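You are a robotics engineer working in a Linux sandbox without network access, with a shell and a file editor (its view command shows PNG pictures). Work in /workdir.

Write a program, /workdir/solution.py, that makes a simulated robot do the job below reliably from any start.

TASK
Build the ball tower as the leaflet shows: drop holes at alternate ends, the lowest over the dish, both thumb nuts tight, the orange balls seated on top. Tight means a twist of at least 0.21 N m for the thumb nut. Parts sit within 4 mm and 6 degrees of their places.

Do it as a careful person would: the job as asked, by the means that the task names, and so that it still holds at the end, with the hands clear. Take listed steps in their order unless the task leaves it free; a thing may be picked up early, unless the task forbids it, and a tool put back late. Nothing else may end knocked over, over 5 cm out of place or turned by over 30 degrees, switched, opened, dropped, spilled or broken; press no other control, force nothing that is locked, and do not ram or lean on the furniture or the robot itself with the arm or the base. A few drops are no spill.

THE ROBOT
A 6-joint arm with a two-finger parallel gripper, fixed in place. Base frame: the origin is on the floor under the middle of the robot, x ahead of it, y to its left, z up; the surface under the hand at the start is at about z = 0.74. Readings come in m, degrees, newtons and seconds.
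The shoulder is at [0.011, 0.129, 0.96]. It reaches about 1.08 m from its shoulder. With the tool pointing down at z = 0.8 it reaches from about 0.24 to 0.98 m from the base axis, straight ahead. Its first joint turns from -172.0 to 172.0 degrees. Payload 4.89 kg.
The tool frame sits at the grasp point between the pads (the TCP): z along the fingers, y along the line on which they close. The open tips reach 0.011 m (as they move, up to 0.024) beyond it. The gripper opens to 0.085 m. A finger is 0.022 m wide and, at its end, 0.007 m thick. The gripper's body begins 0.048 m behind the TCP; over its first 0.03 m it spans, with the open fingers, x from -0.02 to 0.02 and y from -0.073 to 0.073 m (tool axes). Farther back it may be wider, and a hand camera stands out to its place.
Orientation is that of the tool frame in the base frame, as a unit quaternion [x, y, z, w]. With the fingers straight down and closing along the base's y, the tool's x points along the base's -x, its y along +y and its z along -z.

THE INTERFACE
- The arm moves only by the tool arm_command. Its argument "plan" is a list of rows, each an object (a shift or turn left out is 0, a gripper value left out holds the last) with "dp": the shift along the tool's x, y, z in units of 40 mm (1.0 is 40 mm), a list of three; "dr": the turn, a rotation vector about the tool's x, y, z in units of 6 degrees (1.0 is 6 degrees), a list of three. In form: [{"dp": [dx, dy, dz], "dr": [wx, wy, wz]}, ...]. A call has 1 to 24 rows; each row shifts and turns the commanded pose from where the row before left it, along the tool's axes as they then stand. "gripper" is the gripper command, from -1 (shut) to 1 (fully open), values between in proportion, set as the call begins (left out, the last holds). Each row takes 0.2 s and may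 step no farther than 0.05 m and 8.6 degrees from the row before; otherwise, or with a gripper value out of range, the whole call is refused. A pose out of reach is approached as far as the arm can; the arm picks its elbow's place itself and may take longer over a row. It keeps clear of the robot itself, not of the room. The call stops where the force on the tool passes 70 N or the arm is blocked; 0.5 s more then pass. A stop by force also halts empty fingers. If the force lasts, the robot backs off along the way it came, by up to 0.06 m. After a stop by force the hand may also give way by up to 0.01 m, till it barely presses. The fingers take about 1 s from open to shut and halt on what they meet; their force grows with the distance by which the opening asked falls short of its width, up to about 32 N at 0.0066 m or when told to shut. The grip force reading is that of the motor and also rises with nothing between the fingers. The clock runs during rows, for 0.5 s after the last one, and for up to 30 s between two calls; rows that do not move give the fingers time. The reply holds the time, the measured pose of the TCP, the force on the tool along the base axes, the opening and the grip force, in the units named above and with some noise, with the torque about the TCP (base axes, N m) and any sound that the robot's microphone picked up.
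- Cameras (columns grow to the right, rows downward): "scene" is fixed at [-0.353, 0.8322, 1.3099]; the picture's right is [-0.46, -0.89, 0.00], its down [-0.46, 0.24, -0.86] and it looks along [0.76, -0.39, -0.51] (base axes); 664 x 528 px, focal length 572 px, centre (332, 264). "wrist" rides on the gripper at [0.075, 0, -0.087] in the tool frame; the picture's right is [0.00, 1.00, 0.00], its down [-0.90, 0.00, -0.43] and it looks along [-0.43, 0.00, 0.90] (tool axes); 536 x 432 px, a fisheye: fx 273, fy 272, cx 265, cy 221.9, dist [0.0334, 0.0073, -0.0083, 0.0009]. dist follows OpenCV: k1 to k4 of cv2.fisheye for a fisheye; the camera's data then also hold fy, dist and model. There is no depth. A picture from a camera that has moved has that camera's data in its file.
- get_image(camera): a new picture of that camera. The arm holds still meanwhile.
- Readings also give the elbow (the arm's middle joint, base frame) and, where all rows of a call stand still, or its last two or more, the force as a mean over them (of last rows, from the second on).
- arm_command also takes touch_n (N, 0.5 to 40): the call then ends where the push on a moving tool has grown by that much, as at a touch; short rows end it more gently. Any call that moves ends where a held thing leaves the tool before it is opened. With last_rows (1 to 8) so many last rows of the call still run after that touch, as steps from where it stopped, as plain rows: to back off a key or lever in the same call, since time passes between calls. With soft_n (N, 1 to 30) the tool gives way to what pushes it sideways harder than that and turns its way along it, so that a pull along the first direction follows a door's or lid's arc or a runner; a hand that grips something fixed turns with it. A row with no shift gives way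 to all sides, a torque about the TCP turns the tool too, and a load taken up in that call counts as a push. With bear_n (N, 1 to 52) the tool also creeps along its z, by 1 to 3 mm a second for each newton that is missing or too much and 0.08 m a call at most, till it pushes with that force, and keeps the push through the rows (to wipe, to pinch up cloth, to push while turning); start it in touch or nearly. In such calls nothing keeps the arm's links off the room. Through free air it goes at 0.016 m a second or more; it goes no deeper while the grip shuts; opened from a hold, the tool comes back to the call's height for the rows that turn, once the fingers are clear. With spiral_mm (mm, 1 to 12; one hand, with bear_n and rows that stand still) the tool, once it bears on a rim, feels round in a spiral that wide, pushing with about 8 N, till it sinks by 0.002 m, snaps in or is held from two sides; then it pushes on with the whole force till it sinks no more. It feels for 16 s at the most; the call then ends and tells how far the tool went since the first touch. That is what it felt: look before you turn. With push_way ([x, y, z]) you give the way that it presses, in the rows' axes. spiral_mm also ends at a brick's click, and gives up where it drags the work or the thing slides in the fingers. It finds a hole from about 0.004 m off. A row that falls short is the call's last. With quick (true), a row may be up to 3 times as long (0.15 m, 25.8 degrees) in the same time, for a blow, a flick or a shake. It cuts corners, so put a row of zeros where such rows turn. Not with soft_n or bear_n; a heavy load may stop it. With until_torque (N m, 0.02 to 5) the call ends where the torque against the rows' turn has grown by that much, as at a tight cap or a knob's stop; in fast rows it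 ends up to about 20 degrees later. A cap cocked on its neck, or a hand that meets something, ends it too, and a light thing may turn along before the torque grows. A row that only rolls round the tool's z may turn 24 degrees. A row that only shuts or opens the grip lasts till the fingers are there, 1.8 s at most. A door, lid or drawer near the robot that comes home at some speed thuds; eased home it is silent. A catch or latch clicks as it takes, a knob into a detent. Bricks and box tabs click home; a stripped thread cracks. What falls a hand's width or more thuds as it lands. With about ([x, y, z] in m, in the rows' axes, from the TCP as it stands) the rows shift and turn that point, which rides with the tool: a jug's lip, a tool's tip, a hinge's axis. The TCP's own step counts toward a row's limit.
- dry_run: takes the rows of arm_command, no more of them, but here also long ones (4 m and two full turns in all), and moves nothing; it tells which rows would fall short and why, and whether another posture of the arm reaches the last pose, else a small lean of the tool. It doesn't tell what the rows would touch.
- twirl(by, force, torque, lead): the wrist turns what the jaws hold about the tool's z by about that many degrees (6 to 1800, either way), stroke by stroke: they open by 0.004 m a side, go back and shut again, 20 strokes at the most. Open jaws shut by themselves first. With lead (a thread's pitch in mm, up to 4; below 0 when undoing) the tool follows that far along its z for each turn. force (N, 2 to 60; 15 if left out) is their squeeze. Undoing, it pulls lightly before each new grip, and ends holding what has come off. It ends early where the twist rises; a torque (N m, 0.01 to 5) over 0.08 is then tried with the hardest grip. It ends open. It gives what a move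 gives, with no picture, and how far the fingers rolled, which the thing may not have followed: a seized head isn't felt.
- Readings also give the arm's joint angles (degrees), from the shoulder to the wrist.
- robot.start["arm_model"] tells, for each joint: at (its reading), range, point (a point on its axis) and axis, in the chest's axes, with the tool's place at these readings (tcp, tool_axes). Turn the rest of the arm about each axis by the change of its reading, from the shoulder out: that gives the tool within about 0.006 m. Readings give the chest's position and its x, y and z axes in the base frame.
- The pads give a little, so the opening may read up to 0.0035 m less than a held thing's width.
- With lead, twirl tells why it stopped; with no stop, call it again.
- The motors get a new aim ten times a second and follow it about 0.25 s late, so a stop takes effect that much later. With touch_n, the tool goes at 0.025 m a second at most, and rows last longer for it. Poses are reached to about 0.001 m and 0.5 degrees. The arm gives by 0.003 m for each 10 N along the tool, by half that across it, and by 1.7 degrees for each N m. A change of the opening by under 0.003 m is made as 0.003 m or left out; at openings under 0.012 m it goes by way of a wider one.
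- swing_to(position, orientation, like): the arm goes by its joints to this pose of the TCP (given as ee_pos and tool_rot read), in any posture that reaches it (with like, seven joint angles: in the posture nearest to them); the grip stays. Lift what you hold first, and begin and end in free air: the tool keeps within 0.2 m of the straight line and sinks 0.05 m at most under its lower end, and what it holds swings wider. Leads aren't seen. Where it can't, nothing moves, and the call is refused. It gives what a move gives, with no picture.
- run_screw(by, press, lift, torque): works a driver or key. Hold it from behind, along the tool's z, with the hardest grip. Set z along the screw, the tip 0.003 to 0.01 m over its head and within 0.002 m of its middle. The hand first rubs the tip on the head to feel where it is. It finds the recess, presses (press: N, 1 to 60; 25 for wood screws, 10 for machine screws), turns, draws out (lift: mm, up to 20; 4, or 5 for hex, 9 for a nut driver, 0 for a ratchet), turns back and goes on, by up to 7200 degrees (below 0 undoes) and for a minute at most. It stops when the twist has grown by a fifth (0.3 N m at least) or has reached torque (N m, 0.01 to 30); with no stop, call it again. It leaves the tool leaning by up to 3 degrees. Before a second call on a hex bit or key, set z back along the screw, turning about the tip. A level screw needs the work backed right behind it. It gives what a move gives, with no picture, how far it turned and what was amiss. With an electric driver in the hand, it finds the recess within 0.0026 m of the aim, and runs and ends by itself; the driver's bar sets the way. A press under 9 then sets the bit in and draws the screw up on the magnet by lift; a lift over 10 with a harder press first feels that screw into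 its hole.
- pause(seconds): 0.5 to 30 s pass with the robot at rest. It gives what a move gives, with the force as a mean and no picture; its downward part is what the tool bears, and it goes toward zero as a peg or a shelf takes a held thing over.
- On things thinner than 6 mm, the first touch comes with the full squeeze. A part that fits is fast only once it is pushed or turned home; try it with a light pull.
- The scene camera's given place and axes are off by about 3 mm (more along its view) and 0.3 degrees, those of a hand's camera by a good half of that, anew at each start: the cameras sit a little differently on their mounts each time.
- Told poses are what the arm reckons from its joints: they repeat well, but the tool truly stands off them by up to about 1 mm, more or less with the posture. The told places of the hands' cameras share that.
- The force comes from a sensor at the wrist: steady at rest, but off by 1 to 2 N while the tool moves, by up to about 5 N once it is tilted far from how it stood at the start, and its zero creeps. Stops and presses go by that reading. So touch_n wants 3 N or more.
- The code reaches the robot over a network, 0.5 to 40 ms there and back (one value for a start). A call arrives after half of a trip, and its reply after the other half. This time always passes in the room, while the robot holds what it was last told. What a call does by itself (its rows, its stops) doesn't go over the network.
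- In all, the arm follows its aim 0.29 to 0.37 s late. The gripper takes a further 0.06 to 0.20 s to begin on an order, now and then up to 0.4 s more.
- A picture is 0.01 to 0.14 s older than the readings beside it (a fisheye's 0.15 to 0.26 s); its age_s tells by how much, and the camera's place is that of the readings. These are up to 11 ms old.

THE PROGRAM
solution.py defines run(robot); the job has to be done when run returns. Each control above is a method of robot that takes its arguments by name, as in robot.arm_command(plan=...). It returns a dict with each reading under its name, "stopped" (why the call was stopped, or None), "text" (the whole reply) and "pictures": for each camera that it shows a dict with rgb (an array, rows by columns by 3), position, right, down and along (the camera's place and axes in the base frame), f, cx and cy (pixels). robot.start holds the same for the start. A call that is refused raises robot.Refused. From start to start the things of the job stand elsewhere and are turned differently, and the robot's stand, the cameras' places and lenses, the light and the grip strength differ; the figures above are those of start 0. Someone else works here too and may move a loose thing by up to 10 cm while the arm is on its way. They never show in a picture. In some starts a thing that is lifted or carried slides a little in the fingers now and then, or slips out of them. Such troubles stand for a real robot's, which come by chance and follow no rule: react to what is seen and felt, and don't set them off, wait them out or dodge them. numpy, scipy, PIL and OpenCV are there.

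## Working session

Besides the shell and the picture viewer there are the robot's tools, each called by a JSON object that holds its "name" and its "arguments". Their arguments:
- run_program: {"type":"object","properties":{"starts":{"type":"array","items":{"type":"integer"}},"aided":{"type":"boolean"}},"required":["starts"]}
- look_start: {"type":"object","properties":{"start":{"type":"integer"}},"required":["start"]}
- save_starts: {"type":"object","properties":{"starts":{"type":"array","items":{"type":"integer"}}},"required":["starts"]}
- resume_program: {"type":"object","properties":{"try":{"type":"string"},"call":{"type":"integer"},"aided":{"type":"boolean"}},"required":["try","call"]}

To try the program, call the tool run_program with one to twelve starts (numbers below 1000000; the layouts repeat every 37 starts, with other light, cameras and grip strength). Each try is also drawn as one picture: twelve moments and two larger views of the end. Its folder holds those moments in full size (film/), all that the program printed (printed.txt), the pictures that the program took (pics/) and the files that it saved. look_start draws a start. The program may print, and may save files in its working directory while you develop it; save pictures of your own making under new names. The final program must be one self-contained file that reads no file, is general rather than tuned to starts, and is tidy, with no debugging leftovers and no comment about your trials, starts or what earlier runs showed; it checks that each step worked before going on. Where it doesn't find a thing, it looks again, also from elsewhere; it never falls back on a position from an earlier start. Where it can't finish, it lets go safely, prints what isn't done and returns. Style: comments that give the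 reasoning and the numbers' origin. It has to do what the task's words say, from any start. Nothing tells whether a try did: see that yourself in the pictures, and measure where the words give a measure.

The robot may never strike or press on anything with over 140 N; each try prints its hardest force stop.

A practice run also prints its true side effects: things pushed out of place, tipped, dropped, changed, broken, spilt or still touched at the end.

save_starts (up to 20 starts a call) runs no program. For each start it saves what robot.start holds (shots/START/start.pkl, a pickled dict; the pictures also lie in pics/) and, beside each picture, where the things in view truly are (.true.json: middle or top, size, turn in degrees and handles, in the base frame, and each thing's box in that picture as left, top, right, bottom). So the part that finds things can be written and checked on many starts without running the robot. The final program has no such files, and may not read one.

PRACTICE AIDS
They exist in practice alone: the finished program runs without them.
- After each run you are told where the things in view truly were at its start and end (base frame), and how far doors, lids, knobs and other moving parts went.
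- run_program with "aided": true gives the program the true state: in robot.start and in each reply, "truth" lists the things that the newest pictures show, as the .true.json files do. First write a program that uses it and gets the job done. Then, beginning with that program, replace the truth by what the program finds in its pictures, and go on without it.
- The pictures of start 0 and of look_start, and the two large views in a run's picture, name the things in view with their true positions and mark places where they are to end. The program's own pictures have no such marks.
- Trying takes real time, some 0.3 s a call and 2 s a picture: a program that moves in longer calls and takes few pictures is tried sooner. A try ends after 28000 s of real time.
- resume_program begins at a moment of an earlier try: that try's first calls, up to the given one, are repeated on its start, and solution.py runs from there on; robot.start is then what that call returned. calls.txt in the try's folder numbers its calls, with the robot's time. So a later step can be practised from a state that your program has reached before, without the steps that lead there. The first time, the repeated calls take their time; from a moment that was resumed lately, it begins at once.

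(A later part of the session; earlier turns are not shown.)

```bash
cd /workdir && cat src/c_vision.py
```

```text
# --------------------------------------------------------------------------------------
# Pictures, outlines of the parts, and fitting the one to the other
# --------------------------------------------------------------------------------------

def camera_axes(picture):
    return np.column_stack([picture["right"], picture["down"], picture["along"]])


class Mount:
    """How the wrist camera sits in the tool's frame: as told, and how far that is off."""

    def __init__(self, picture, tcp, frame):
        self.told_place, self.told_axes = (picture["position"] - tcp) @ frame, frame.T @ camera_axes(picture)
        self.set(np.zeros(6))

    def set(self, error):
        self.error = error
        self.place, self.axes = self.told_place + self.told_axes @ error[:3], self.told_axes @ turn(error[3:])


class View:
    """A wrist picture. The camera is placed by the TCP's reading, so that what it sees and where
    the hand goes share the same errors; only its axes are told more finely than the tool's."""

    def __init__(self, picture, tcp, gap, mount):
        self.data, self.mount = picture, mount
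        self.tcp, self.frame = tcp, camera_axes(picture) @ mount.told_axes.T
        self.image = cv2.GaussianBlur(picture["rgb"].astype(np.float32), (0, 0), 0.6)
        self.free = self.unhidden(gap)
        # The share of each pixel's surroundings that is burnt out to white.
        self.glare = cv2.blur(np.float32(self.image.min(2) > 244), (25, 25))

    @property
    def eye(self):
        return self.tcp + self.frame @ self.mount.place

    @property
    def axes(self):
        return self.frame @ self.mount.axes

    def project(self, points):
        """Pixels of points, by OpenCV's fisheye model."""
        d = self.data
        local = (points - self.eye) @ self.axes
        radius = np.hypot(local[..., 0], local[..., 1])
        angle = np.minimum(np.arctan2(radius, local[..., 2]), 1.4)
        scale = angle * np.polyval([*d["dist"][::-1], 1], angle ** 2) / np.maximum(radius, 1e-9)
        return local[..., :2] * scale[..., None] * [d["f"], d["fy"]] + [d["cx"], d["cy"]]

    def unhidden(self, gap):
        """Mask of the pixels that show the room, not the hand or the lens's dark corners."""
        mask = np.zeros(self.image.shape[:2], np.uint8)
        cv2.circle(mask, (int(self.data["cx"]), int(self.data["cy"])), int(1.08 * self.data["f"]), 1, -1)
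        mask[:3], mask[-3:], mask[:, :3], mask[:, -3:] = 0, 0, 0, 0
        tip, half = tip_reach(gap), gap / 2
        # Boxes round a finger, the links behind it, and the palm: x reach, y from and to, z from and to.
        boxes = [(0.0115, half, half + 0.009, tip - 0.04, tip), (0.009, half, half + 0.017, tip - 0.04, tip - 0.012),
                 (0.02, half - 0.002, half + 0.046, tip - 0.06, tip - 0.038),
                 (0.02, half / 2 - 0.004, 0.073, -0.07, tip - 0.056), (0.021, 0, 0.04, -0.07, -0.05)]
        for (x, y0, y1, z0, z1), sign in itertools.product(boxes, (1, -1)):
            corners = np.array(list(itertools.product((-x, x), (sign * y0, sign * y1), (z0, z1))))
            pixels = self.project(self.tcp + corners @ self.frame.T)
            cv2.fillConvexPoly(mask, cv2.convexHull(np.int32(pixels + 0.5)), 0)
        return cv2.erode(mask, np.ones((3, 3), np.uint8))

    def without(self, solid):
        """This view with something in the foreground masked out."""
        twin = copy.copy(self)
        half = solid.half + [solid.radius + 0.001, solid.radius + 0.001, 0.001]
        if solid.radius:
            rim = np.vstack([arc(z * UP, half[0], 16)[:, :3] for z in (-half[2], half[2])])
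        else:
            rim = np.array(list(itertools.product(np.linspace(-1, 1, 9), (-1, 1), (-1, 1)))) * half
        twin.free = self.free.copy()
        cv2.fillConvexPoly(twin.free, cv2.convexHull(np.int32(self.project(solid.centre + rim @ solid.frame.T) + 0.5)), 0)
        return twin

    def index(self, pixels):
        pixels = np.clip(pixels + 0.5, 0, np.array(self.free.shape[::-1]) - 1).astype(int)
        return pixels[..., 1], pixels[..., 0]

    def shows(self, pixels):
        return self.free[self.index(pixels)] > 0

    def colours(self, pixels):
        flat = np.float32(pixels).reshape(-1, pixels.shape[-2], 2)
        return cv2.remap(self.image, flat, None, cv2.INTER_LINEAR).reshape(*pixels.shape[:-1], 3)


# An outline is a table with a row for each sample: the point, the direction along the
# edge, and its style: any edge, one that is darker on its left, a dark line or a bright line.
EDGE, HOLE, PRINT, RIM = range(4)


def segment(a, b, count, style=EDGE):
    a, b = np.array(a, float), np.array(b, float)
    points = a + ((np.arange(count) + 0.5) / count)[:, None] * (b - a)
    return np.column_stack([points, np.tile(unit(b - a), (count, 1)), np.full(count, style)])


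def arc(centre, radius, count, style=EDGE, middle=0.0, span=360.0):
    angles = middle + span * ((np.arange(count) + 0.5) / count - 0.5)
    return np.column_stack([centre + radius * heading(angles), heading(angles + 90), np.full(count, style)])


def placed(rows, origin, frame=np.eye(3)):
    return np.column_stack([rows[:, :3] @ frame.T + origin, rows[:, 3:6] @ frame.T, rows[:, 6]])


def slab_outline(eye, size, thickness):
    """The edges of the face of a slab that is toward the eye, and the far edges of those sides that it sees."""
    middle = (size[2] - thickness / 2) * UP
    # The narrow faces are only taken where the eye is over 60 degrees off the wide ones.
    roll = turn([90 * round(bearing([(eye - middle)[2] * 1.7, -eye[1]]) / 90), 0, 0])
    eye, size = (eye - middle) @ roll, np.abs([*size[:2], thickness] @ roll)
    corners = np.array([(1, -1, 1), (1, 1, 1), (-1, 1, 1), (-1, -1, 1)]) * size / 2
    rows = []
    for a, b in zip(corners, np.roll(corners, -1, 0)):
        top = segment(a, b, int(np.linalg.norm(b - a) / 0.007) + 3)
        sight = eye - top[:, :3]
        # The angle that the side fills. Under 0.009 (2.5 px) its two edges blur into one.
        width = size[2] * (sight @ np.cross(top[0, 3:6], UP)) / np.sum(sight ** 2, 1)
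        rows += [top[(width < 0.001) | (width > 0.009)], placed(top[width > 0.009], -size[2] * UP)]
    return placed(np.vstack(rows), middle, roll)


def holes_outline(eye, holes, bottom, top):
    """The mouths of holes (x, radius) through a slab, on whichever face the eye sees well."""
    rise = unit(eye - (bottom + top) / 2 * UP)[2]
    if abs(rise) < 0.2:
        return []
    face = (top * UP, np.eye(3)) if rise > 0 else (bottom * UP, turn([180, 0, 0]))
    return [placed(arc([x, 0, 0], radius, int(7 + 1200 * radius), HOLE), *face) for x, radius in holes]


def tube_outline(eye, radius, height, bore, count=24, style=HOLE):
    """A tube that stands on the origin: its two sides, its rims, and the bore's mouth."""
    toward, off = bearing(eye), np.hypot(*eye[:2])
    near = np.degrees(np.arccos(min(1, radius / max(off, 1e-6))))
    rows = []
    for z, facing in ((height, eye[2] - height), (0, -eye[2])):
        rise = facing / np.linalg.norm(eye - z * UP)
        if rise > 0.2:
            mouth = arc(z * UP, bore, count * 2 // 3, style)
            mouth[:, 3:6] *= 1 if z else -1
            rows += [arc(z * UP, radius, count), mouth]
        elif near > 30:
            rows.append(arc(z * UP, radius, count // 3, EDGE, toward, 1.5 * near))
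    sides = int(height * off / np.linalg.norm(eye) / 0.003)
    if near > 30 and sides:
        rows += [segment(foot, foot + height * UP, sides) for foot in radius * heading(toward + np.array([near, -near]))]
    return np.vstack(rows)


def turned_outline(eye, profile):
    """All the rims and flanks of a round thing that the thing itself does not hide from the eye."""
    rows = [arc(z * UP, radius, int(8 + 1200 * radius)) for radius, z in profile if radius]
    for (r0, z0), (r1, z1) in zip(profile, profile[1:]):
        # Sights graze a cone this far round from the side that faces the eye.
        cosine = (r0 + (eye[2] - z0) * (r1 - r0) / (z1 - z0)) / max(np.hypot(*eye[:2]), 1e-6) if z1 > z0 else 1
        for way in heading(bearing(eye) + np.degrees(np.arccos(cosine)) * np.array([1, -1])) if abs(cosine) < 1 else ():
            rows.append(segment(r0 * way + z0 * UP, r1 * way + z1 * UP, int((z1 - z0) / 0.003) + 1))
    rows = np.vstack(rows)
    # Each sight is followed through a drawing of the cross-section, at 4 px to the millimetre.
    body = cv2.erode(cv2.fillPoly(np.zeros((160, 160), np.uint8), [np.int32(profile * 4000 + 8)], 1), np.ones((3, 3)))
    sights = rows[:, None, :3] + np.linspace(0.001, 0.055, 55)[:, None] * unit(eye - rows[:, None, :3])
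    across, up = np.int32(np.clip(np.array([np.hypot(*sights.T[:2]), sights.T[2]]) * 4000 + 8, 0, 159))
    return rows[~body[up, across].any(0)]


def ball_outline(eye, radius=0.0095):
    sight = eye - radius * UP
    axis = unit(sight)
    side = unit(np.cross(axis, [0.3, 1, 0]))
    sine = radius / np.linalg.norm(sight)
    return placed(arc(radius * sine * UP, radius * np.sqrt(1 - sine ** 2), 24), radius * UP,
                  np.column_stack([side, np.cross(axis, side), axis]))


def ramp_outline(eye):
    top, rise = BOXES["ramp"][2], unit(eye)[2]
    holes = [(-ROD_X, 0.0044), (ROD_X, 0.0044)] + [(DROP_X, 0.0105)] * int(rise < 0)
    rows = [slab_outline(eye, BOXES["ramp"], top)] + holes_outline(eye, holes, 0, top)
    if rise > 0.2:
        # The channel: square at its shallow end, round about the drop hole.
        rows += [segment([-0.0845, 0.0105, top], [-0.0845, -0.0105, top], 6), arc([DROP_X, 0, top], 0.0105, 12, HOLE, 0, 170)]
        rows += [segment([-0.06, y, top], [DROP_X, y, top], 14) for y in (-0.0105, 0.0105)]
    return np.vstack(rows)


def bar_outline(eye):
    top, rise = BOXES["bar"][2], unit(eye)[2]
    holes = [(FUNNEL_X, 0.014), (SEATS_X[0], 0.006), (SEATS_X[1], 0.006)] + [(-ROD_X, 0.0043), (ROD_X, 0.0043)] * int(rise > 0)
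    rows = [slab_outline(eye, BOXES["bar"], BAR_PLATE)] + holes_outline(eye, holes, top - BAR_PLATE, top)
    # From above, the plate hides the two legs that it stands on.
    for foot in np.array([[-ROD_X, 0, 0], [ROD_X, 0, 0]]) if eye[2] < 0.6 * abs(eye[1]) else ():
        rows.append(placed(tube_outline(eye - foot, 0.009, top - BAR_PLATE, 0.0044), foot))
    return np.vstack(rows)


def base_outline(eye):
    top = BOXES["base"][2]
    return np.vstack([slab_outline(eye, BOXES["base"], top), arc([DROP_X, 0, top], 0.0264, 40, PRINT)])


def leaflet_outline(eye):
    """The leaflet's edges; its foot lies along x and it leans back toward y."""
    width, length, foot = BOXES["leaflet"]
    right, up = np.array([width / 2, 0, 0]), length * turn([LEAFLET_SLOPE, 0, 0])[:, 1]
    corners = np.array([-right, right, right + up, -right + up]) + foot * UP
    return np.vstack([segment(a, b, 25) for a, b in zip(corners, np.roll(corners, -1, 0))])


def in_fingers(eye):
    """Chamfers gleam like the face beside them, except this close, where they mirror the dark hand."""
    return np.linalg.norm(eye) < 0.165


def spacer_outline(eye):
    if not in_fingers(eye):
        return tube_outline(eye, 0.0088, 0.024, 0.0044)
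    chamfer = 0.0007 * UP
    rows = placed(tube_outline(eye - chamfer, 0.009, 0.0226, 0.0051), chamfer)
    rows[rows[:, 6] == HOLE, 2] = 0.024 * (eye[2] > 0)
    return rows


def nut_outline(eye):
    """The upper face. The lower edge is rounded and stands on a collar, so it only shows from close by."""
    top = ROUND["nut"][1] * UP
    rows = [arc(top, 0.0136, 32), arc(top, 0.0049 if in_fingers(eye) else 0.0044, 20, HOLE)]
    return np.vstack(rows + [arc(0.0063 * UP, 0.014, 10, EDGE, bearing(eye), 110)] * int(in_fingers(eye) and unit(eye)[2] < 0.93))


def rim_outline(eye, kind):
    """The white rim, 2.6 mm thick, of dish or funnel. From afar it is one line."""
    radius, height = ROUND[kind]
    if np.linalg.norm(eye) > 0.2:
        return arc(height * UP, radius - 0.0013, 40, RIM)
    outer = arc(height * UP, radius, 32, HOLE) * [1, 1, 1, -1, -1, -1, 1]
    return np.vstack([outer, arc(height * UP, radius - 0.0026, 32, HOLE)])


def funnel_outline(eye):
    """The rim, and both ends of the spout's bore as far as the eye can look in."""
    def seen_through(rows, radius, height):
        crossing = rows[:, :3] + (eye - rows[:, :3]) * (height - rows[:, 2:3]) / (eye[2] - rows[:, 2:3])
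        return rows[np.hypot(*crossing.T[:2]) < radius - 0.001]

    (radius, height), bore, throat = ROUND["funnel"], 0.0104, 0.009
    spout = arc(throat * UP, bore, 24)
    if np.linalg.norm(eye) < 0.2:
        spout = np.vstack([spout, seen_through(arc(0 * UP, bore, 32), bore, throat)])
    return np.vstack([rim_outline(eye, "funnel"), seen_through(spout, radius - 0.0026, height)])


OUTLINES = {
    "base": base_outline,
    "ramp": ramp_outline,
    "bar": bar_outline,
    "board": lambda eye: slab_outline(eye, BOXES["board"], BOXES["board"][2]),
    "leaflet": leaflet_outline,
    "spacer": spacer_outline,
    "nut": nut_outline,
    "nut on rod": lambda eye: nut_outline(eye)[:32],       # the rod fills its bore
    "dish": lambda eye: rim_outline(eye, "dish"),
    "funnel": funnel_outline,
    "ball": ball_outline,
}


class Part:
    """A thing of the kit. Its origin is the middle of its underside; long parts lie along their x."""

    def __init__(self, kind, origin, frame=np.eye(3), name=None):
        self.kind, self.name, self.shape = kind, name or kind, kind
        self.origin, self.frame = np.array(origin, float), frame
        self.match = 0.0

    def at(self, *local):
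        return self.origin + np.array(local).squeeze() @ self.frame.T

    def moved(self, change, pivot=None):
        """A copy, shifted by change[:3] and turned by change[3:] (base axes) about a point."""
        pivot = self.centre if pivot is None else pivot
        spin = turn(change[3:])
        return self.carried(pivot + change[:3] - spin @ pivot, spin)

    def carried(self, point, frame):
        """Where a part that is given in the tool's frame is, with the tool at this pose."""
        twin = copy.copy(self)
        twin.origin, twin.frame = point + frame @ self.origin, frame @ self.frame
        return twin

    def in_tool(self, point, frame):
        return self.carried(-point @ frame, frame.T)

    @property
    def yaw(self):
        return bearing(self.frame[:, 0])

    @property
    def height(self):
        return (BOXES.get(self.kind) or ROUND[self.kind])[-1]

    @property
    def centre(self):
        return self.at(0, 0, self.height / 2)

    @property
    def rolled(self):
        """Whether it is a spacer that lies on its side."""
        return self.kind == "spacer" and bool(abs(self.frame[2, 2]) < 0.7)

    @property
    def lying(self):
        """Whether it is more than 5 degrees off the upright."""
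        return bool(self.frame[2, 2] < 0.996)

    @property
    def tilt(self):
        """As resting takes it."""
        return bearing([self.frame[2, 2], np.hypot(*self.frame[2, :2]) if self.kind in ROUND else self.frame[2, 1]])

    @property
    def floor(self):
        """The height of its lowest point."""
        out, up = PROFILES[self.kind].T
        if self.kind == "ball":
            return self.centre[2] - out.max()
        if self.kind in ROUND:
            return self.origin[2] + np.min(up * self.frame[2, 2] - out * np.hypot(*self.frame[2, :2]))
        ends = BOXES[self.kind][0] / 2 * abs(self.frame[2, 0])
        return self.origin[2] + np.min(up * self.frame[2, 2] - out * abs(self.frame[2, 1])) - ends

    @property
    def band(self):
        """Where the pads can hold it, which is where it is widest: that width, and the band's thickness and height."""
        out, up = PROFILES[self.kind].T
        return 2 * out.max(), np.ptp(up[out == out.max()]), np.mean(up[out == out.max()])

    @property
    def waist(self):
        return self.at(0, 0, self.band[2])

    def outline(self, eye):
        if self.lying and self.kind in ("nut", "dish", "funnel"):
            return turned_outline(eye, PROFILES[self.kind])
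        return OUTLINES[self.shape](eye)

    def solid(self):
        if self.kind == "leaflet":
            # The face, and the stand behind it as a thick slab.
            frame, half = self.frame @ turn([LEAFLET_SLOPE, 0, 0]), np.array([*BOXES["leaflet"][:2], 0.15]) / 2
            return Solid(self.at(0, 0, self.height) + frame @ (half * [0, 1, -1]), frame, half)
        if self.kind in ROUND:
            return Solid(self.centre, self.frame, [0, 0, self.height / 2], ROUND[self.kind][0])
        return Solid(self.centre, self.frame, np.array(BOXES[self.kind]) / 2)


def resting(kind, point, yaw=0.0, tilt=0.0, floor=TABLE, name=None):
    """A part with its band over a point. A round one is tilted toward yaw, a long one about its length."""
    part = Part(kind, 0 * UP, turn([0, 0, yaw]) @ turn([0, tilt, 0] if kind in ROUND else [tilt, 0, 0]), name)
    part.origin = np.append(point[:2] - part.waist[:2], floor - part.floor)
    return part


def in_sight(rows, eye, solids):
    """The samples of an outline that none of the solids hides from the eye."""
    for solid in solids:
        sights = rows[:, None, :3] + np.linspace(0, 1, 60)[:, None] * (eye - rows[:, None, :3])
        rows = rows[solid.distance(sights).min(1) > 0]
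    return rows


class Tower(Part):
    """The base with its two rods, and the parts built onto it so far, in its own frame."""

    def __init__(self, base):
        super().__init__("base", base.origin, base.frame)
        self.built, self.rods_only = [], False

    @property
    def stack(self):
        return max([self.height] + [part.origin[2] + part.height for part in self.built if part.kind in BOXES])

    def parts(self):
        return [part.carried(self.origin, self.frame) for part in self.built]

    def outline(self, eye):
        """The rods' upper ends, and the base's board and top level as far as the stack leaves them in sight."""
        top, rows = ROD_TOP - TABLE, []
        for foot in np.array([[-ROD_X, 0, 0], [ROD_X, 0, 0]]):
            rows.append(arc(foot + top * UP, ROD_RADIUS - 0.001, 16))       # inside the tip's chamfer
            for side in foot + ROD_RADIUS * heading(bearing(eye - foot) + np.array([88, -88])):
                rows.append(segment(side + (top - 0.002) * UP, side + (top - 0.06) * UP, 12))
        rows = np.vstack(rows + [base_outline(eye)] * (not self.rods_only))
        if self.stack > self.height:
            rows = in_sight(rows, eye, [Solid(self.stack / 2 * UP, np.eye(3), [0.122, 0.019, self.stack / 2])])
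        for level in [part for part in self.built if part.kind in BOXES and not self.rods_only][-1:]:
            own = placed(level.outline((eye - level.origin) @ level.frame), level.origin, level.frame)
            rows = np.vstack([rows, own[np.hypot(np.abs(own[:, 0]) - ROD_X, own[:, 1]) > 0.014]])
        return in_sight(rows, eye, [part.solid() for part in self.built if part.kind in ("nut", "ball", "funnel")])

    def solids(self):
        half = (ROD_TOP - TABLE) / 2
        rods = [Solid(self.at(x, 0, half), self.frame, [0, 0, half], ROD_RADIUS) for x in (-ROD_X, ROD_X)]
        others = [part.solid() for part in self.parts() if part.kind == "dish" or part.centre[2] > TABLE + self.stack]
        return rods + others + [self.solid(), self.stack_solid()]

    def stack_solid(self):
        return Solid(self.at(0, 0, self.stack / 2), self.frame, [0.12, 0.018, self.stack / 2])


def find_edges(part, view, reach):
    """Looks for the part's outline within reach pixels of where it should be.

    Gives, for the samples in view: their places on the part, the edge's normal in the
    picture, the pixel where the edge was found, its distance in pixels, and its clarity (0 to 1).
    """
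    rows = part.outline((view.eye - part.origin) @ part.frame)
    pixels = view.project(part.at(rows[:, :3]))
    along = unit(view.project(part.at(rows[:, :3] + 1e-4 * rows[:, 3:6])) - pixels)
    normal = along[:, ::-1] * [-1, 1]
    seen = view.shows(pixels + 2 * normal) & view.shows(pixels - 2 * normal)
    seen &= np.minimum(*(view.image[view.index(pixels + side * normal)].min(1) for side in (-2, 2))) < 246
    rows, pixels, normal = rows[seen], pixels[seen], normal[seen]
    if not len(rows):
        return np.zeros((0, 3)), normal, pixels, np.zeros(0), np.zeros(0)
    steps = np.arange(-np.ceil(2 * reach) - 5, np.ceil(2 * reach) + 6) / 2
    probes = pixels[:, None] + steps[None, :, None] * normal[:, None]
    profile = view.colours(probes)
    slope = profile[:, 5:-3] - profile[:, 3:-5]
    dip = (profile[:, 8:] + profile[:, :-8]).mean(2) / 2 - profile[:, 4:-4].mean(2)
    strength = np.choose(np.int32(rows[:, 6:]), [np.sqrt(np.mean(slope ** 2, 2)), slope.mean(2), dip, -dip])
    strength = np.maximum(strength, 0) * view.shows(probes[:, 4:-4])
    steps = steps[4:-4]
    peak = (strength[:, 1:-1] >= strength[:, :-2]) & (strength[:, 1:-1] >= strength[:, 2:])
    best = 1 + np.argmax(peak * np.sqrt(strength[:, 1:-1]) * np.exp(-(steps[1:-1] / reach) ** 2), 1)
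    index = np.arange(len(rows))
    before, top, after = (strength[index, best + k] for k in (-1, 0, 1))
    offset = steps[best] + np.clip(0.25 * (before - after) / np.minimum(before - 2 * top + after, -1e-6), -0.25, 0.25)
    # Grain alone gives slopes of about 2 grey levels a pixel, a plain edge 8 and more.
    clarity = np.clip((top - 2) / 6, 0, 1) * peak[index, best - 1]
    return rows[:, :3], normal, pixels + offset[:, None] * normal, offset, clarity


def misses(part, view, edges):
    places, normal, found = edges[:3]
    return np.sum((view.project(part.at(places).reshape(-1, 3)) - found) * normal, 1)


def edge_weights(edges, reach):
    offset, clarity = edges[3:]
    return np.sqrt(clarity / (1 + (offset / (0.35 * reach)) ** 2))


def match(part, views):
    """The share of the outline that has a clear edge within about a pixel."""
    edges = [find_edges(part, view, 1.5) for view in views]
    hits = np.concatenate([[]] + [e[4] * np.exp(-(e[3] / 0.9) ** 2) for e in edges])
    return hits.sum() / (len(hits) + 4)


# Ways in which a part may differ from a guess: one row for each, scaled by how much is likely.
ON_TABLE = np.diag([0.02, 0.02, 0, 0, 0, 10.0])[[0, 1, 5]]


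def fit(part, views, freedom=ON_TABLE, reaches=(6, 4, 2.5, 1.5, 1.5), pivot=None):
    """Moves a copy of the part till its outline lies on the edges in the pictures."""
    amount = np.zeros(len(freedom))
    for reach in reaches:
        trials = [part.moved((amount + 1e-3 * nudge) @ freedom, pivot) for nudge in np.eye(len(freedom) + 1, len(freedom), -1)]
        rows = [np.zeros((0, len(trials)))]
        for view in views:
            edges = find_edges(trials[0], view, reach)
            rows.append(np.column_stack([misses(trial, view, edges) for trial in trials]) * edge_weights(edges, reach)[:, None])
        rows = np.vstack(rows)
        slopes = (rows[:, 1:] - rows[:, :1]) / 1e-3
        amount -= np.linalg.solve(slopes.T @ slopes + np.eye(len(amount)), slopes.T @ rows[:, 0] + amount)
    result = part.moved(amount @ freedom, pivot)
    result.match = match(result, views)
    return result


def calibrate(sightings, mount):
    """Fits the camera's mount together with the parts; sightings pairs each part with its views.

    The part is first fitted in each view alone, so that the right edges are taken however far
    the views disagree.
    """
    parts, edges = [part for part, _ in sightings], []
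    for part, seen_in in sightings:
        alone = [(fit(part, [view]), view) for view in seen_in]
        edges.append([(view, find_edges(own, view, 1.5)) for own, view in alone if own.match > 0.65])
    spread = np.array([0.002] * 3 + [0.2] * 3)  # how far the told mount is said to be off

    def residuals(i, part):
        return np.concatenate([[]] + [edge_weights(e, 1.5) * misses(part, view, e) for view, e in edges[i]])

    def with_mount(change):
        mount.set(mount.error + change * spread)
        return [residuals(i, part) for i, part in enumerate(parts)]

    for tolerance in (100, 2, 1, 0.7):
        now = with_mount(np.zeros(6))
        nudged = [with_mount(1e-2 * step) for step in np.diff(np.eye(7, 6, -1), axis=0)]
        with_mount(-1e-2 * np.eye(6)[5])
        # Samples along one edge err alike, so they count for less against what was told.
        normal, right = 9 * np.eye(6 + 3 * len(parts)), np.zeros(6 + 3 * len(parts))
        right[:6] = 9 * mount.error / spread
        for i, part in enumerate(parts):
            slopes = np.column_stack([row[i] - now[i] for row in nudged]
                                     + [residuals(i, part.moved(1e-2 * way)) - now[i] for way in ON_TABLE]) / 1e-2
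            weighted = slopes.T / (1 + (now[i] / tolerance) ** 2)
            index = np.r_[:6, 6 + 3 * i:9 + 3 * i]
            normal[np.ix_(index, index)] += weighted @ slopes
            right[index] += weighted @ now[i]
        change = -np.linalg.solve(normal, right)
        parts = [part.moved(change[6 + 3 * i:9 + 3 * i] @ ON_TABLE) for i, part in enumerate(parts)]
        with_mount(change[:6])
    return parts
```

```bash
cd /workdir && cat src/d_find.py
```

```text
# --------------------------------------------------------------------------------------
# Finding things in a set of pictures
# --------------------------------------------------------------------------------------

def floor_under(points, supports):
    """The height that a thing over these points rests at: the table's, or the top of a flat support."""
    floor = np.full(points.shape[:-1], TABLE)
    for support in supports:
        over = np.all(np.abs((points - support.origin) @ support.frame)[..., :2] < np.array(BOXES[support.kind][:2]) / 2, -1)
        floor = np.maximum(floor, over * (support.origin[2] + support.height))
    return floor


class TopView:
    """Pictures blended into a map of what is at one height over table and supports: colours, and edges' directions."""

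    def __init__(self, views, height, cell=0.0015, supports=()):
        self.height, self.cell, self.supports = height, cell, supports
        # Each picture serves for a square about the place that it is aimed at.
        aims = np.array([view.eye + (view.eye[2] - height) * view.axes[:, 2] * [0.7, 0.7, 0] for view in views])
        spans = np.array([[min(0.36, 1.5 * (view.eye[2] - height))] for view in views])
        self.corner = np.min(aims - spans, 0)[:2]
        size = self.index(np.max(aims + spans, 0)) + 2
        self.colour, self.edges = np.zeros((*size, 3), np.float32), np.zeros(size, np.complex64)
        self.weight = np.full(size, 1e-9, np.float32)
        for view, first, last in zip(views, self.index(aims - spans), self.index(aims + spans)):
            window = np.s_[first[0]:last[0], first[1]:last[1]]
            points = self.place(np.moveaxis(np.mgrid[window], 0, -1))
            pixels = view.project(points)
            colour = view.colours(pixels)
            # Steep sights count most: they show the least of the things' sides.
            slant = np.sum((points - view.eye)[..., :2] ** 2, -1) / (view.eye[2] - height) ** 2
            weight = cv2.blur(cv2.erode(np.float32(view.shows(pixels)), np.ones((13, 13))), (9, 9))
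            weight *= np.exp(-slant / 0.15 - 4 * view.glare[view.index(pixels)])
            level = np.log(cv2.GaussianBlur(colour, (0, 0), 0.7) + 20)
            # Squaring the gradient makes an edge the same whichever side is the brighter.
            square = np.mean((np.gradient(level, axis=0) + 1j * np.gradient(level, axis=1)) ** 2, 2)
            steep = np.sqrt(np.abs(square)) + 1e-9
            self.edges[window] += weight * square / steep ** 2 * np.clip((steep - 0.012) / 0.035, 0, 1)
            self.colour[window] += weight[..., None] * colour
            self.weight[window] += weight
        self.edges /= self.weight
        self.colour /= self.weight[..., None]

    def index(self, points):
        return np.int32((points[..., :2] - self.corner) / self.cell + 0.5)

    def place(self, index):
        points = np.insert(self.corner + index * self.cell, 2, self.height, axis=-1)
        points[..., 2] += floor_under(points, self.supports) - TABLE
        return points

    def search(self, pieces, yaws, count):
        """The best places (point, yaw, score) for a shape whose pieces all have to lie on edges."""
        reach = max(np.hypot(rows[:, 0], rows[:, 1]).max() for rows in pieces)
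        shrink = 3 if reach > 0.05 else 1
        field = ndimage.gaussian_filter(self.edges, 0.6 * shrink)[::shrink, ::shrink]
        (height, width), cell = field.shape, self.cell * shrink
        margin = int(reach / cell) + 2
        real, imaginary = np.pad(field.real, margin), np.pad(field.imag, margin)
        best, best_yaw = np.zeros(field.shape, np.float32), np.zeros(field.shape)
        for yaw in yaws:
            score, spin = 1.0, turn([0, 0, yaw]).T
            for rows in pieces:
                total = np.zeros(field.shape, np.float32)
                for (i, j, _), (x, y, _) in zip(np.int32(rows[:, :3] @ spin / cell + margin + 0.5), rows[:, 3:6] @ spin):
                    window = np.s_[i:i + height, j:j + width]
                    total += cv2.addWeighted(real[window], y * y - x * x, imaginary[window], -2 * x * y, 0)
                score = score * np.maximum(total / len(rows), 0.02)
            best_yaw[score > best] = yaw
            best = np.maximum(best, score)
        best **= 1 / len(pieces)
        peaks = np.argwhere((best == ndimage.maximum_filter(best, 9)) & (best > 0.1))
        peaks = peaks[np.argsort(-best[tuple(peaks.T)])[:count]]
        return [(self.place(peak * shrink), best_yaw[tuple(peak)], best[tuple(peak)]) for peak in peaks]

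    def table_colour(self):
        """Most of what is plain and right under the camera is table."""
        return np.median(self.colour[(self.weight > 0.3 * self.weight.max()) & (np.abs(self.edges) < 0.05)], 0)


def box_pieces(size):
    x, y = size[0] / 2, size[1] / 2
    return [segment([-x, y, 0], [x, y, 0], 14), segment([-x, -y, 0], [x, -y, 0], 14),
            np.vstack([segment([end, -y, 0], [end, y, 0], 4) for end in (-x, x)])]


def ring_pieces(radius):
    return [arc(0 * UP, radius, 8, EDGE, middle, 120) for middle in (0, 120, 240)]


def steepest(views, point, count=3):
    """The views that show a point best: from nearly above, and without glare."""
    showing = [view for view in views if view.shows(view.project(point))]
    return sorted(showing, key=lambda view: 0.3 * view.glare[view.index(view.project(point))] - unit(view.eye - point)[2])[:count]


def colours_at(part, places, views):
    pixels = [view.project(part.at(places)) for view in views]
    return [colour for view, own in zip(views, pixels) for colour in view.colours(own[None])[0][view.shows(own)]]


def tint(part, places, views, white):
    """Hue (degrees), saturation and brightness, against the table's, of places on a part."""
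    colour = np.median(colours_at(part, places, views) or [white], 0) / white
    return cv2.cvtColor(np.float32(colour)[None, None], cv2.COLOR_RGB2HSV)[0, 0]


def spot(x, z, radius):
    return arc([x, 0, z], radius, 12)[:, :3]


def fit_streak(part, views):
    """Fits a lying spacer. It mirrors the grey table, so it shows only by the gleam along its back."""
    groups = [segment([x, 0, 0], [x + 0.008, 0, 0], 4) for x in (-0.012, -0.004, 0.004)]
    groups += [segment([-0.012, y, 0], [0.012, y, 0], 4) for y in (-0.009, 0.009)]
    groups += [segment([x, -0.003, 0], [x, 0.003, 0], 4) for x in (-0.015, 0.015)]
    groups += [arc(0 * UP, 0.023, 4, EDGE, middle, 60) for middle in range(0, 360, 60)]
    places = np.vstack(groups)
    centre, yaw = part.centre, bearing(part.frame[:, 2])
    for step, turn_step in ((0.002, 6), (0.0007, 2)):
        poses = np.array(list(itertools.product(range(-3, 4), repeat=3))) * [step, step, turn_step] + [*centre[:2], yaw]
        points = (np.insert(poses[:, :2], 2, centre[2] + 0.007, axis=1)[:, None]
                  + places[:, :1] * heading(poses[:, 2:]) + places[:, 1:2] * heading(poses[:, 2:] + 90))
        # In the blue channel the wooden tray, too, is darker than the gleam.
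        level = np.log(np.stack([view.colours(view.project(points))[..., 2] for view in views]) + 10)
        level = level.reshape(len(views), len(poses), -1, 4).mean(-1)
        contrast = level[..., :3].min(-1) - level[..., 3:].max(-1)
        best = np.argmax((contrast + 2 * (level[..., :3].mean(-1) - level[..., 3:7].mean(-1))).mean(0))
        centre[:2], yaw = poses[best, :2], poses[best, 2]
    result = resting("spacer", centre, yaw, 90, part.floor)
    result.match = np.mean(np.clip(contrast[:, best] / 0.25, -1, 1))
    return result


def refit(part, views):
    """The part as these views show it, if it lies within a few pixels of where it was thought to."""
    if part.rolled:
        return fit_streak(part, views)
    return fit(part, views, reaches=(16, 12, 8, 6, 4, 2.5) if part.kind == "leaflet" else (8, 5, 3, 2, 1.5, 1.5))


def fit_propped(part, views):
    """Fits a part that may have come to lie partly on others. That is less likely, so it counts for less."""
    if part.kind in BOXES:
        lifts = [(0.015, 0, 0), (0.009, 0, 4), (0.009, 0, -4), (0.019, 0, 9), (0.019, 0, -9), (0.009, 18, 0), (0.009, -18, 0)]
    else:
        lifts = [(rise, 0, 0) for rise in (0.008, 0.015, 0.024)]
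        lifts += [(rise, *slope * heading(way)[:2]) for rise, slope in ((0.006, 20), (0.009, 35)) for way in range(0, 360, 90)]
    axes = turn([0, 0, part.yaw]).T
    freedom = block_diag(np.diag([0.02, 0.02, 0.006]), np.diag([6.0, 6.0, 10.0]) @ axes)
    best = max((fit(part.moved(np.append(rise * UP, np.array([roll, pitch, 0]) @ axes)), views, freedom, (8, 5, 3, 2, 1.5, 1.5))
                for rise, roll, pitch in lifts), key=lambda part: part.match)
    best.match = (best.match - 0.1) * (best.floor > TABLE - 0.004)
    return best


def best_first(parts):
    return sorted(parts, key=lambda part: -part.match)


def looks_right(part, views, white):
    """Whether the colours, too, are those of this kind. Names a ramp after its hue."""
    if part.kind == "ramp":
        hue, saturation, _ = tint(part, spot(0.093, part.height / 2, 0.004), views, white)
        part.name = min(RAMPS, key=lambda name: abs(wrap(hue - RAMPS[name])))
        return saturation > 0.12
    if part.kind == "ball":
        hue, saturation, _ = tint(part, spot(0, part.height / 2, 0.004), views, white)
        return 10 < hue < 42 and saturation > 0.15 + tint(part, spot(0, 0, 0.016), views, white)[1]
    if part.kind == "leaflet":
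        # Its print tells it from the wall behind the table.
        colours = colours_at(part, arc([0, 0.12, 0], 0.1, 100)[:, :3] @ turn([LEAFLET_SLOPE, 0, 0]).T, views)
        return part.match > 0.62 and len(colours) > 30 and np.mean(np.abs(np.diff(colours, axis=0)) / white) > 0.035
    if part.rolled:
        return tint(part, segment(0 * UP, part.height * UP, 12)[:, :3], views, white)[1] < 0.25
    if part.kind == "nut" and part.lying:
        hue, saturation, _ = tint(part, spot(0, part.band[2], 0.01), views, white)
        return 25 < hue < 75 and saturation > 0.2
    if part.kind in ("spacer", "nut"):
        bore, face = (tint(part, spot(0, part.height, radius), views, white) for radius in (0.001, 0.0068))
        return bore[2] < 0.75 * face[2] and (part.kind == "nut" or face[1] < 0.25)
    if part.kind in ("dish", "funnel"):
        return tint(part, spot(0, part.height, 0.02), views, white)[1] < 0.25
    # Pale wood burns out to white in strong light, so it goes by its outline alone.
    return part.match > 0.55 or part.lying


def guesses(kind, tilt, low, high, count):
    """Rough poses for a kind at this tilt, from the top views at the low things' level and at the high ones'.
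    Each is a list of the poses that look alike from above."""
    if kind == "leaflet":
        foot = [segment([x, 0, 0], [x + 0.14, 0, 0], 8) for x in (-0.21, -0.07, 0.07)]
        return [[Part(kind, [*point[:2], TABLE] + along * heading(yaw), turn([0, 0, yaw + 180 * (heading(yaw + 90) @ point < 0)]))
                 for along in (0, 0.022, -0.022)] for point, yaw, _ in low.search(foot, np.arange(0, 180, 2), 14)]
    if kind == "spacer" and tilt:
        return [[resting(kind, point, yaw, 90)] for point, yaw, _ in low.search(box_pieces((0.023, 0.009)), np.arange(0, 180, 15), 120)]
    model = resting(kind, 0 * UP, 0, tilt, 0)
    width, thickness, _ = model.band
    across, tall = np.abs(model.frame[1:, 1:]) @ [width, thickness] if kind in BOXES else (width, thickness)
    top = high if model.waist[2] + tall / 2 > 0.02 else low
    if kind in BOXES:
        # A groove or a shadow may have been taken for a side, so the guess is also tried a little beside.
        return [[resting(kind, point + aside * heading(yaw + 90), yaw + flip, tilt) for flip in (0, 180) for aside in (0, 0.007, -0.007)]
                for point, yaw, _ in top.search(box_pieces((BOXES[kind][0], across)), np.arange(0, 180, 3), count + 6)]
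    if tilt % 180:
        rows = placed(model.outline((UP - model.origin) @ model.frame), model.origin, model.frame)
        pieces, yaws = [third[::3] for third in np.array_split(rows[np.argsort(bearing(rows.T))], 3)], np.arange(0, 360, 20)
    else:
        pieces, yaws = ring_pieces(width / 2) + (ring_pieces(0.0044) if kind in ("spacer", "nut") else []), [0]
    places = top.search(pieces, yaws, 2 * count + 14)
    if kind == "spacer":
        # On a tray that glares, only the bore shows from above.
        places += top.search(ring_pieces(0.0044), yaws, 60)
    return [[resting(kind, point, yaw, tilt)] for point, yaw, _ in places]


def find(wanted, views, known, agreeing=3, supports=(), fallen=False):
    """Finds up to so many things of each kind, apart from the known ones, best first.

    A find has to match in that many views at once, which rules out the leaflet's drawings.
    Round things are looked for on the table, on the parts' tray and on the supports.
    Fallen things may lie in any way; such finds are less sure, and want a closer look.
    """
    low, high = (TopView(views, TABLE + height, supports=supports) for height in (0.012, 0.025))
    white, found = low.table_colour(), []

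    def taken(part):
        return any(other.solid().distance(part.centre) < 0.004 or part.kind == "ramp" and other.name == part.name
                   for other in known + found if other.kind != "board")

    def set_down(part):
        if part.kind in ROUND:
            trays = [other for other in known + found if other.kind == "board"]
            rise = floor_under(part.centre, [*supports, *trays]) - TABLE
            # A ball lies in one of the tray's holes.
            part.origin[2] += rise - 0.0022 * (part.kind == "ball" and rise > 0)
        return part

    def seen_in(part):
        return steepest(views, part.centre, 6 if part.kind == "leaflet" else agreeing)

    for kind in sorted(wanted, key=["leaflet", "base", "board", "ramp", "bar", "funnel", "dish", "nut", "ball", "spacer"].index):
        missing = wanted[kind]
        # A lying spacer's match is of another sort, so the standing ones are taken first.
        for tilts in [(0,), (90,)] if kind == "spacer" else [TILTS[kind] if fallen else (0,)]:
            places = [list(map(set_down, poses)) for tilt in tilts if missing for poses in guesses(kind, tilt, low, high, missing)]
            fitted = best_first(best_first(refit(pose, seen_in(pose)) for pose in poses)[0]
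                                for poses in places if seen_in(poses[0]) and not taken(poses[0]))
            if fallen and kind in BOXES:
                fitted = best_first(fitted + [fit_propped(part, seen_in(part)) for part in fitted[:4] if part.match < 0.65])
            for part in fitted:
                if missing and part.match > (0.35 if fallen else 0.52) and looks_right(part, seen_in(part), white) and not taken(part):
                    found.append(part)
                    missing -= 1
    return found


def find_tower(tower, views):
    """The tower as these pictures show it: where it was, else wherever the long sides of its top level show."""
    def fitted(guess, reaches=(8, 5, 3, 2, 1.5, 1.5)):
        return fit(guess, steepest(views, guess.centre, 4), reaches=reaches)

    if fitted(tower).match > 0.55:
        return fitted(tower)
    sides = box_pieces(BOXES["ramp" if tower.stack > tower.height else "base"])[:2]
    # Spacers and nuts hide the level's ends, so many places along it are tried.
    rough = [fitted(tower.moved(np.array([*(point - tower.origin + along * heading(yaw) + aside * heading(yaw + 90))[:2],
                                          0, 0, 0, wrap(2 * (yaw - tower.yaw)) / 2])), (8, 4, 2))
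             for point, yaw, _ in TopView(views, TABLE + tower.stack).search(sides, np.arange(0, 180, 2), 5)
             for along in np.linspace(-0.05, 0.05, 9) for aside in (0, 0.006, -0.006)]
    return best_first(map(fitted, [tower] + best_first(rough)[:5]))[0]


def identify(guess, views):
    """Tries all the ways in which a fallen part may lie on close-ups of it, and gives the best."""
    if guess.kind == "ball":
        return fit(guess, views, 0.02 * np.eye(3, 6), (14, 10, 7, 4, 2.5, 1.5, 1.5))
    floor = TABLE if guess.kind in BOXES else guess.floor
    poses = [resting(guess.kind, guess.waist, guess.yaw + yaw, tilt, floor, guess.name) for tilt in TILTS[guess.kind]
             for yaw in ((0, 180) if guess.kind in BOXES else range(0, 360, 45) if tilt % 180 else (0,))]
    fitted = best_first(fit(pose, views, reaches=(14, 10, 7, 4, 2.5, 1.5, 1.5)) for pose in [guess] + poses)
    # On top of another part, one that is the right way up may match worse than the others do at first.
    return best_first(fitted + [fit_propped(part, views) for part in fitted[:4] + poses[:1 + (guess.kind in BOXES)]])[0]
```

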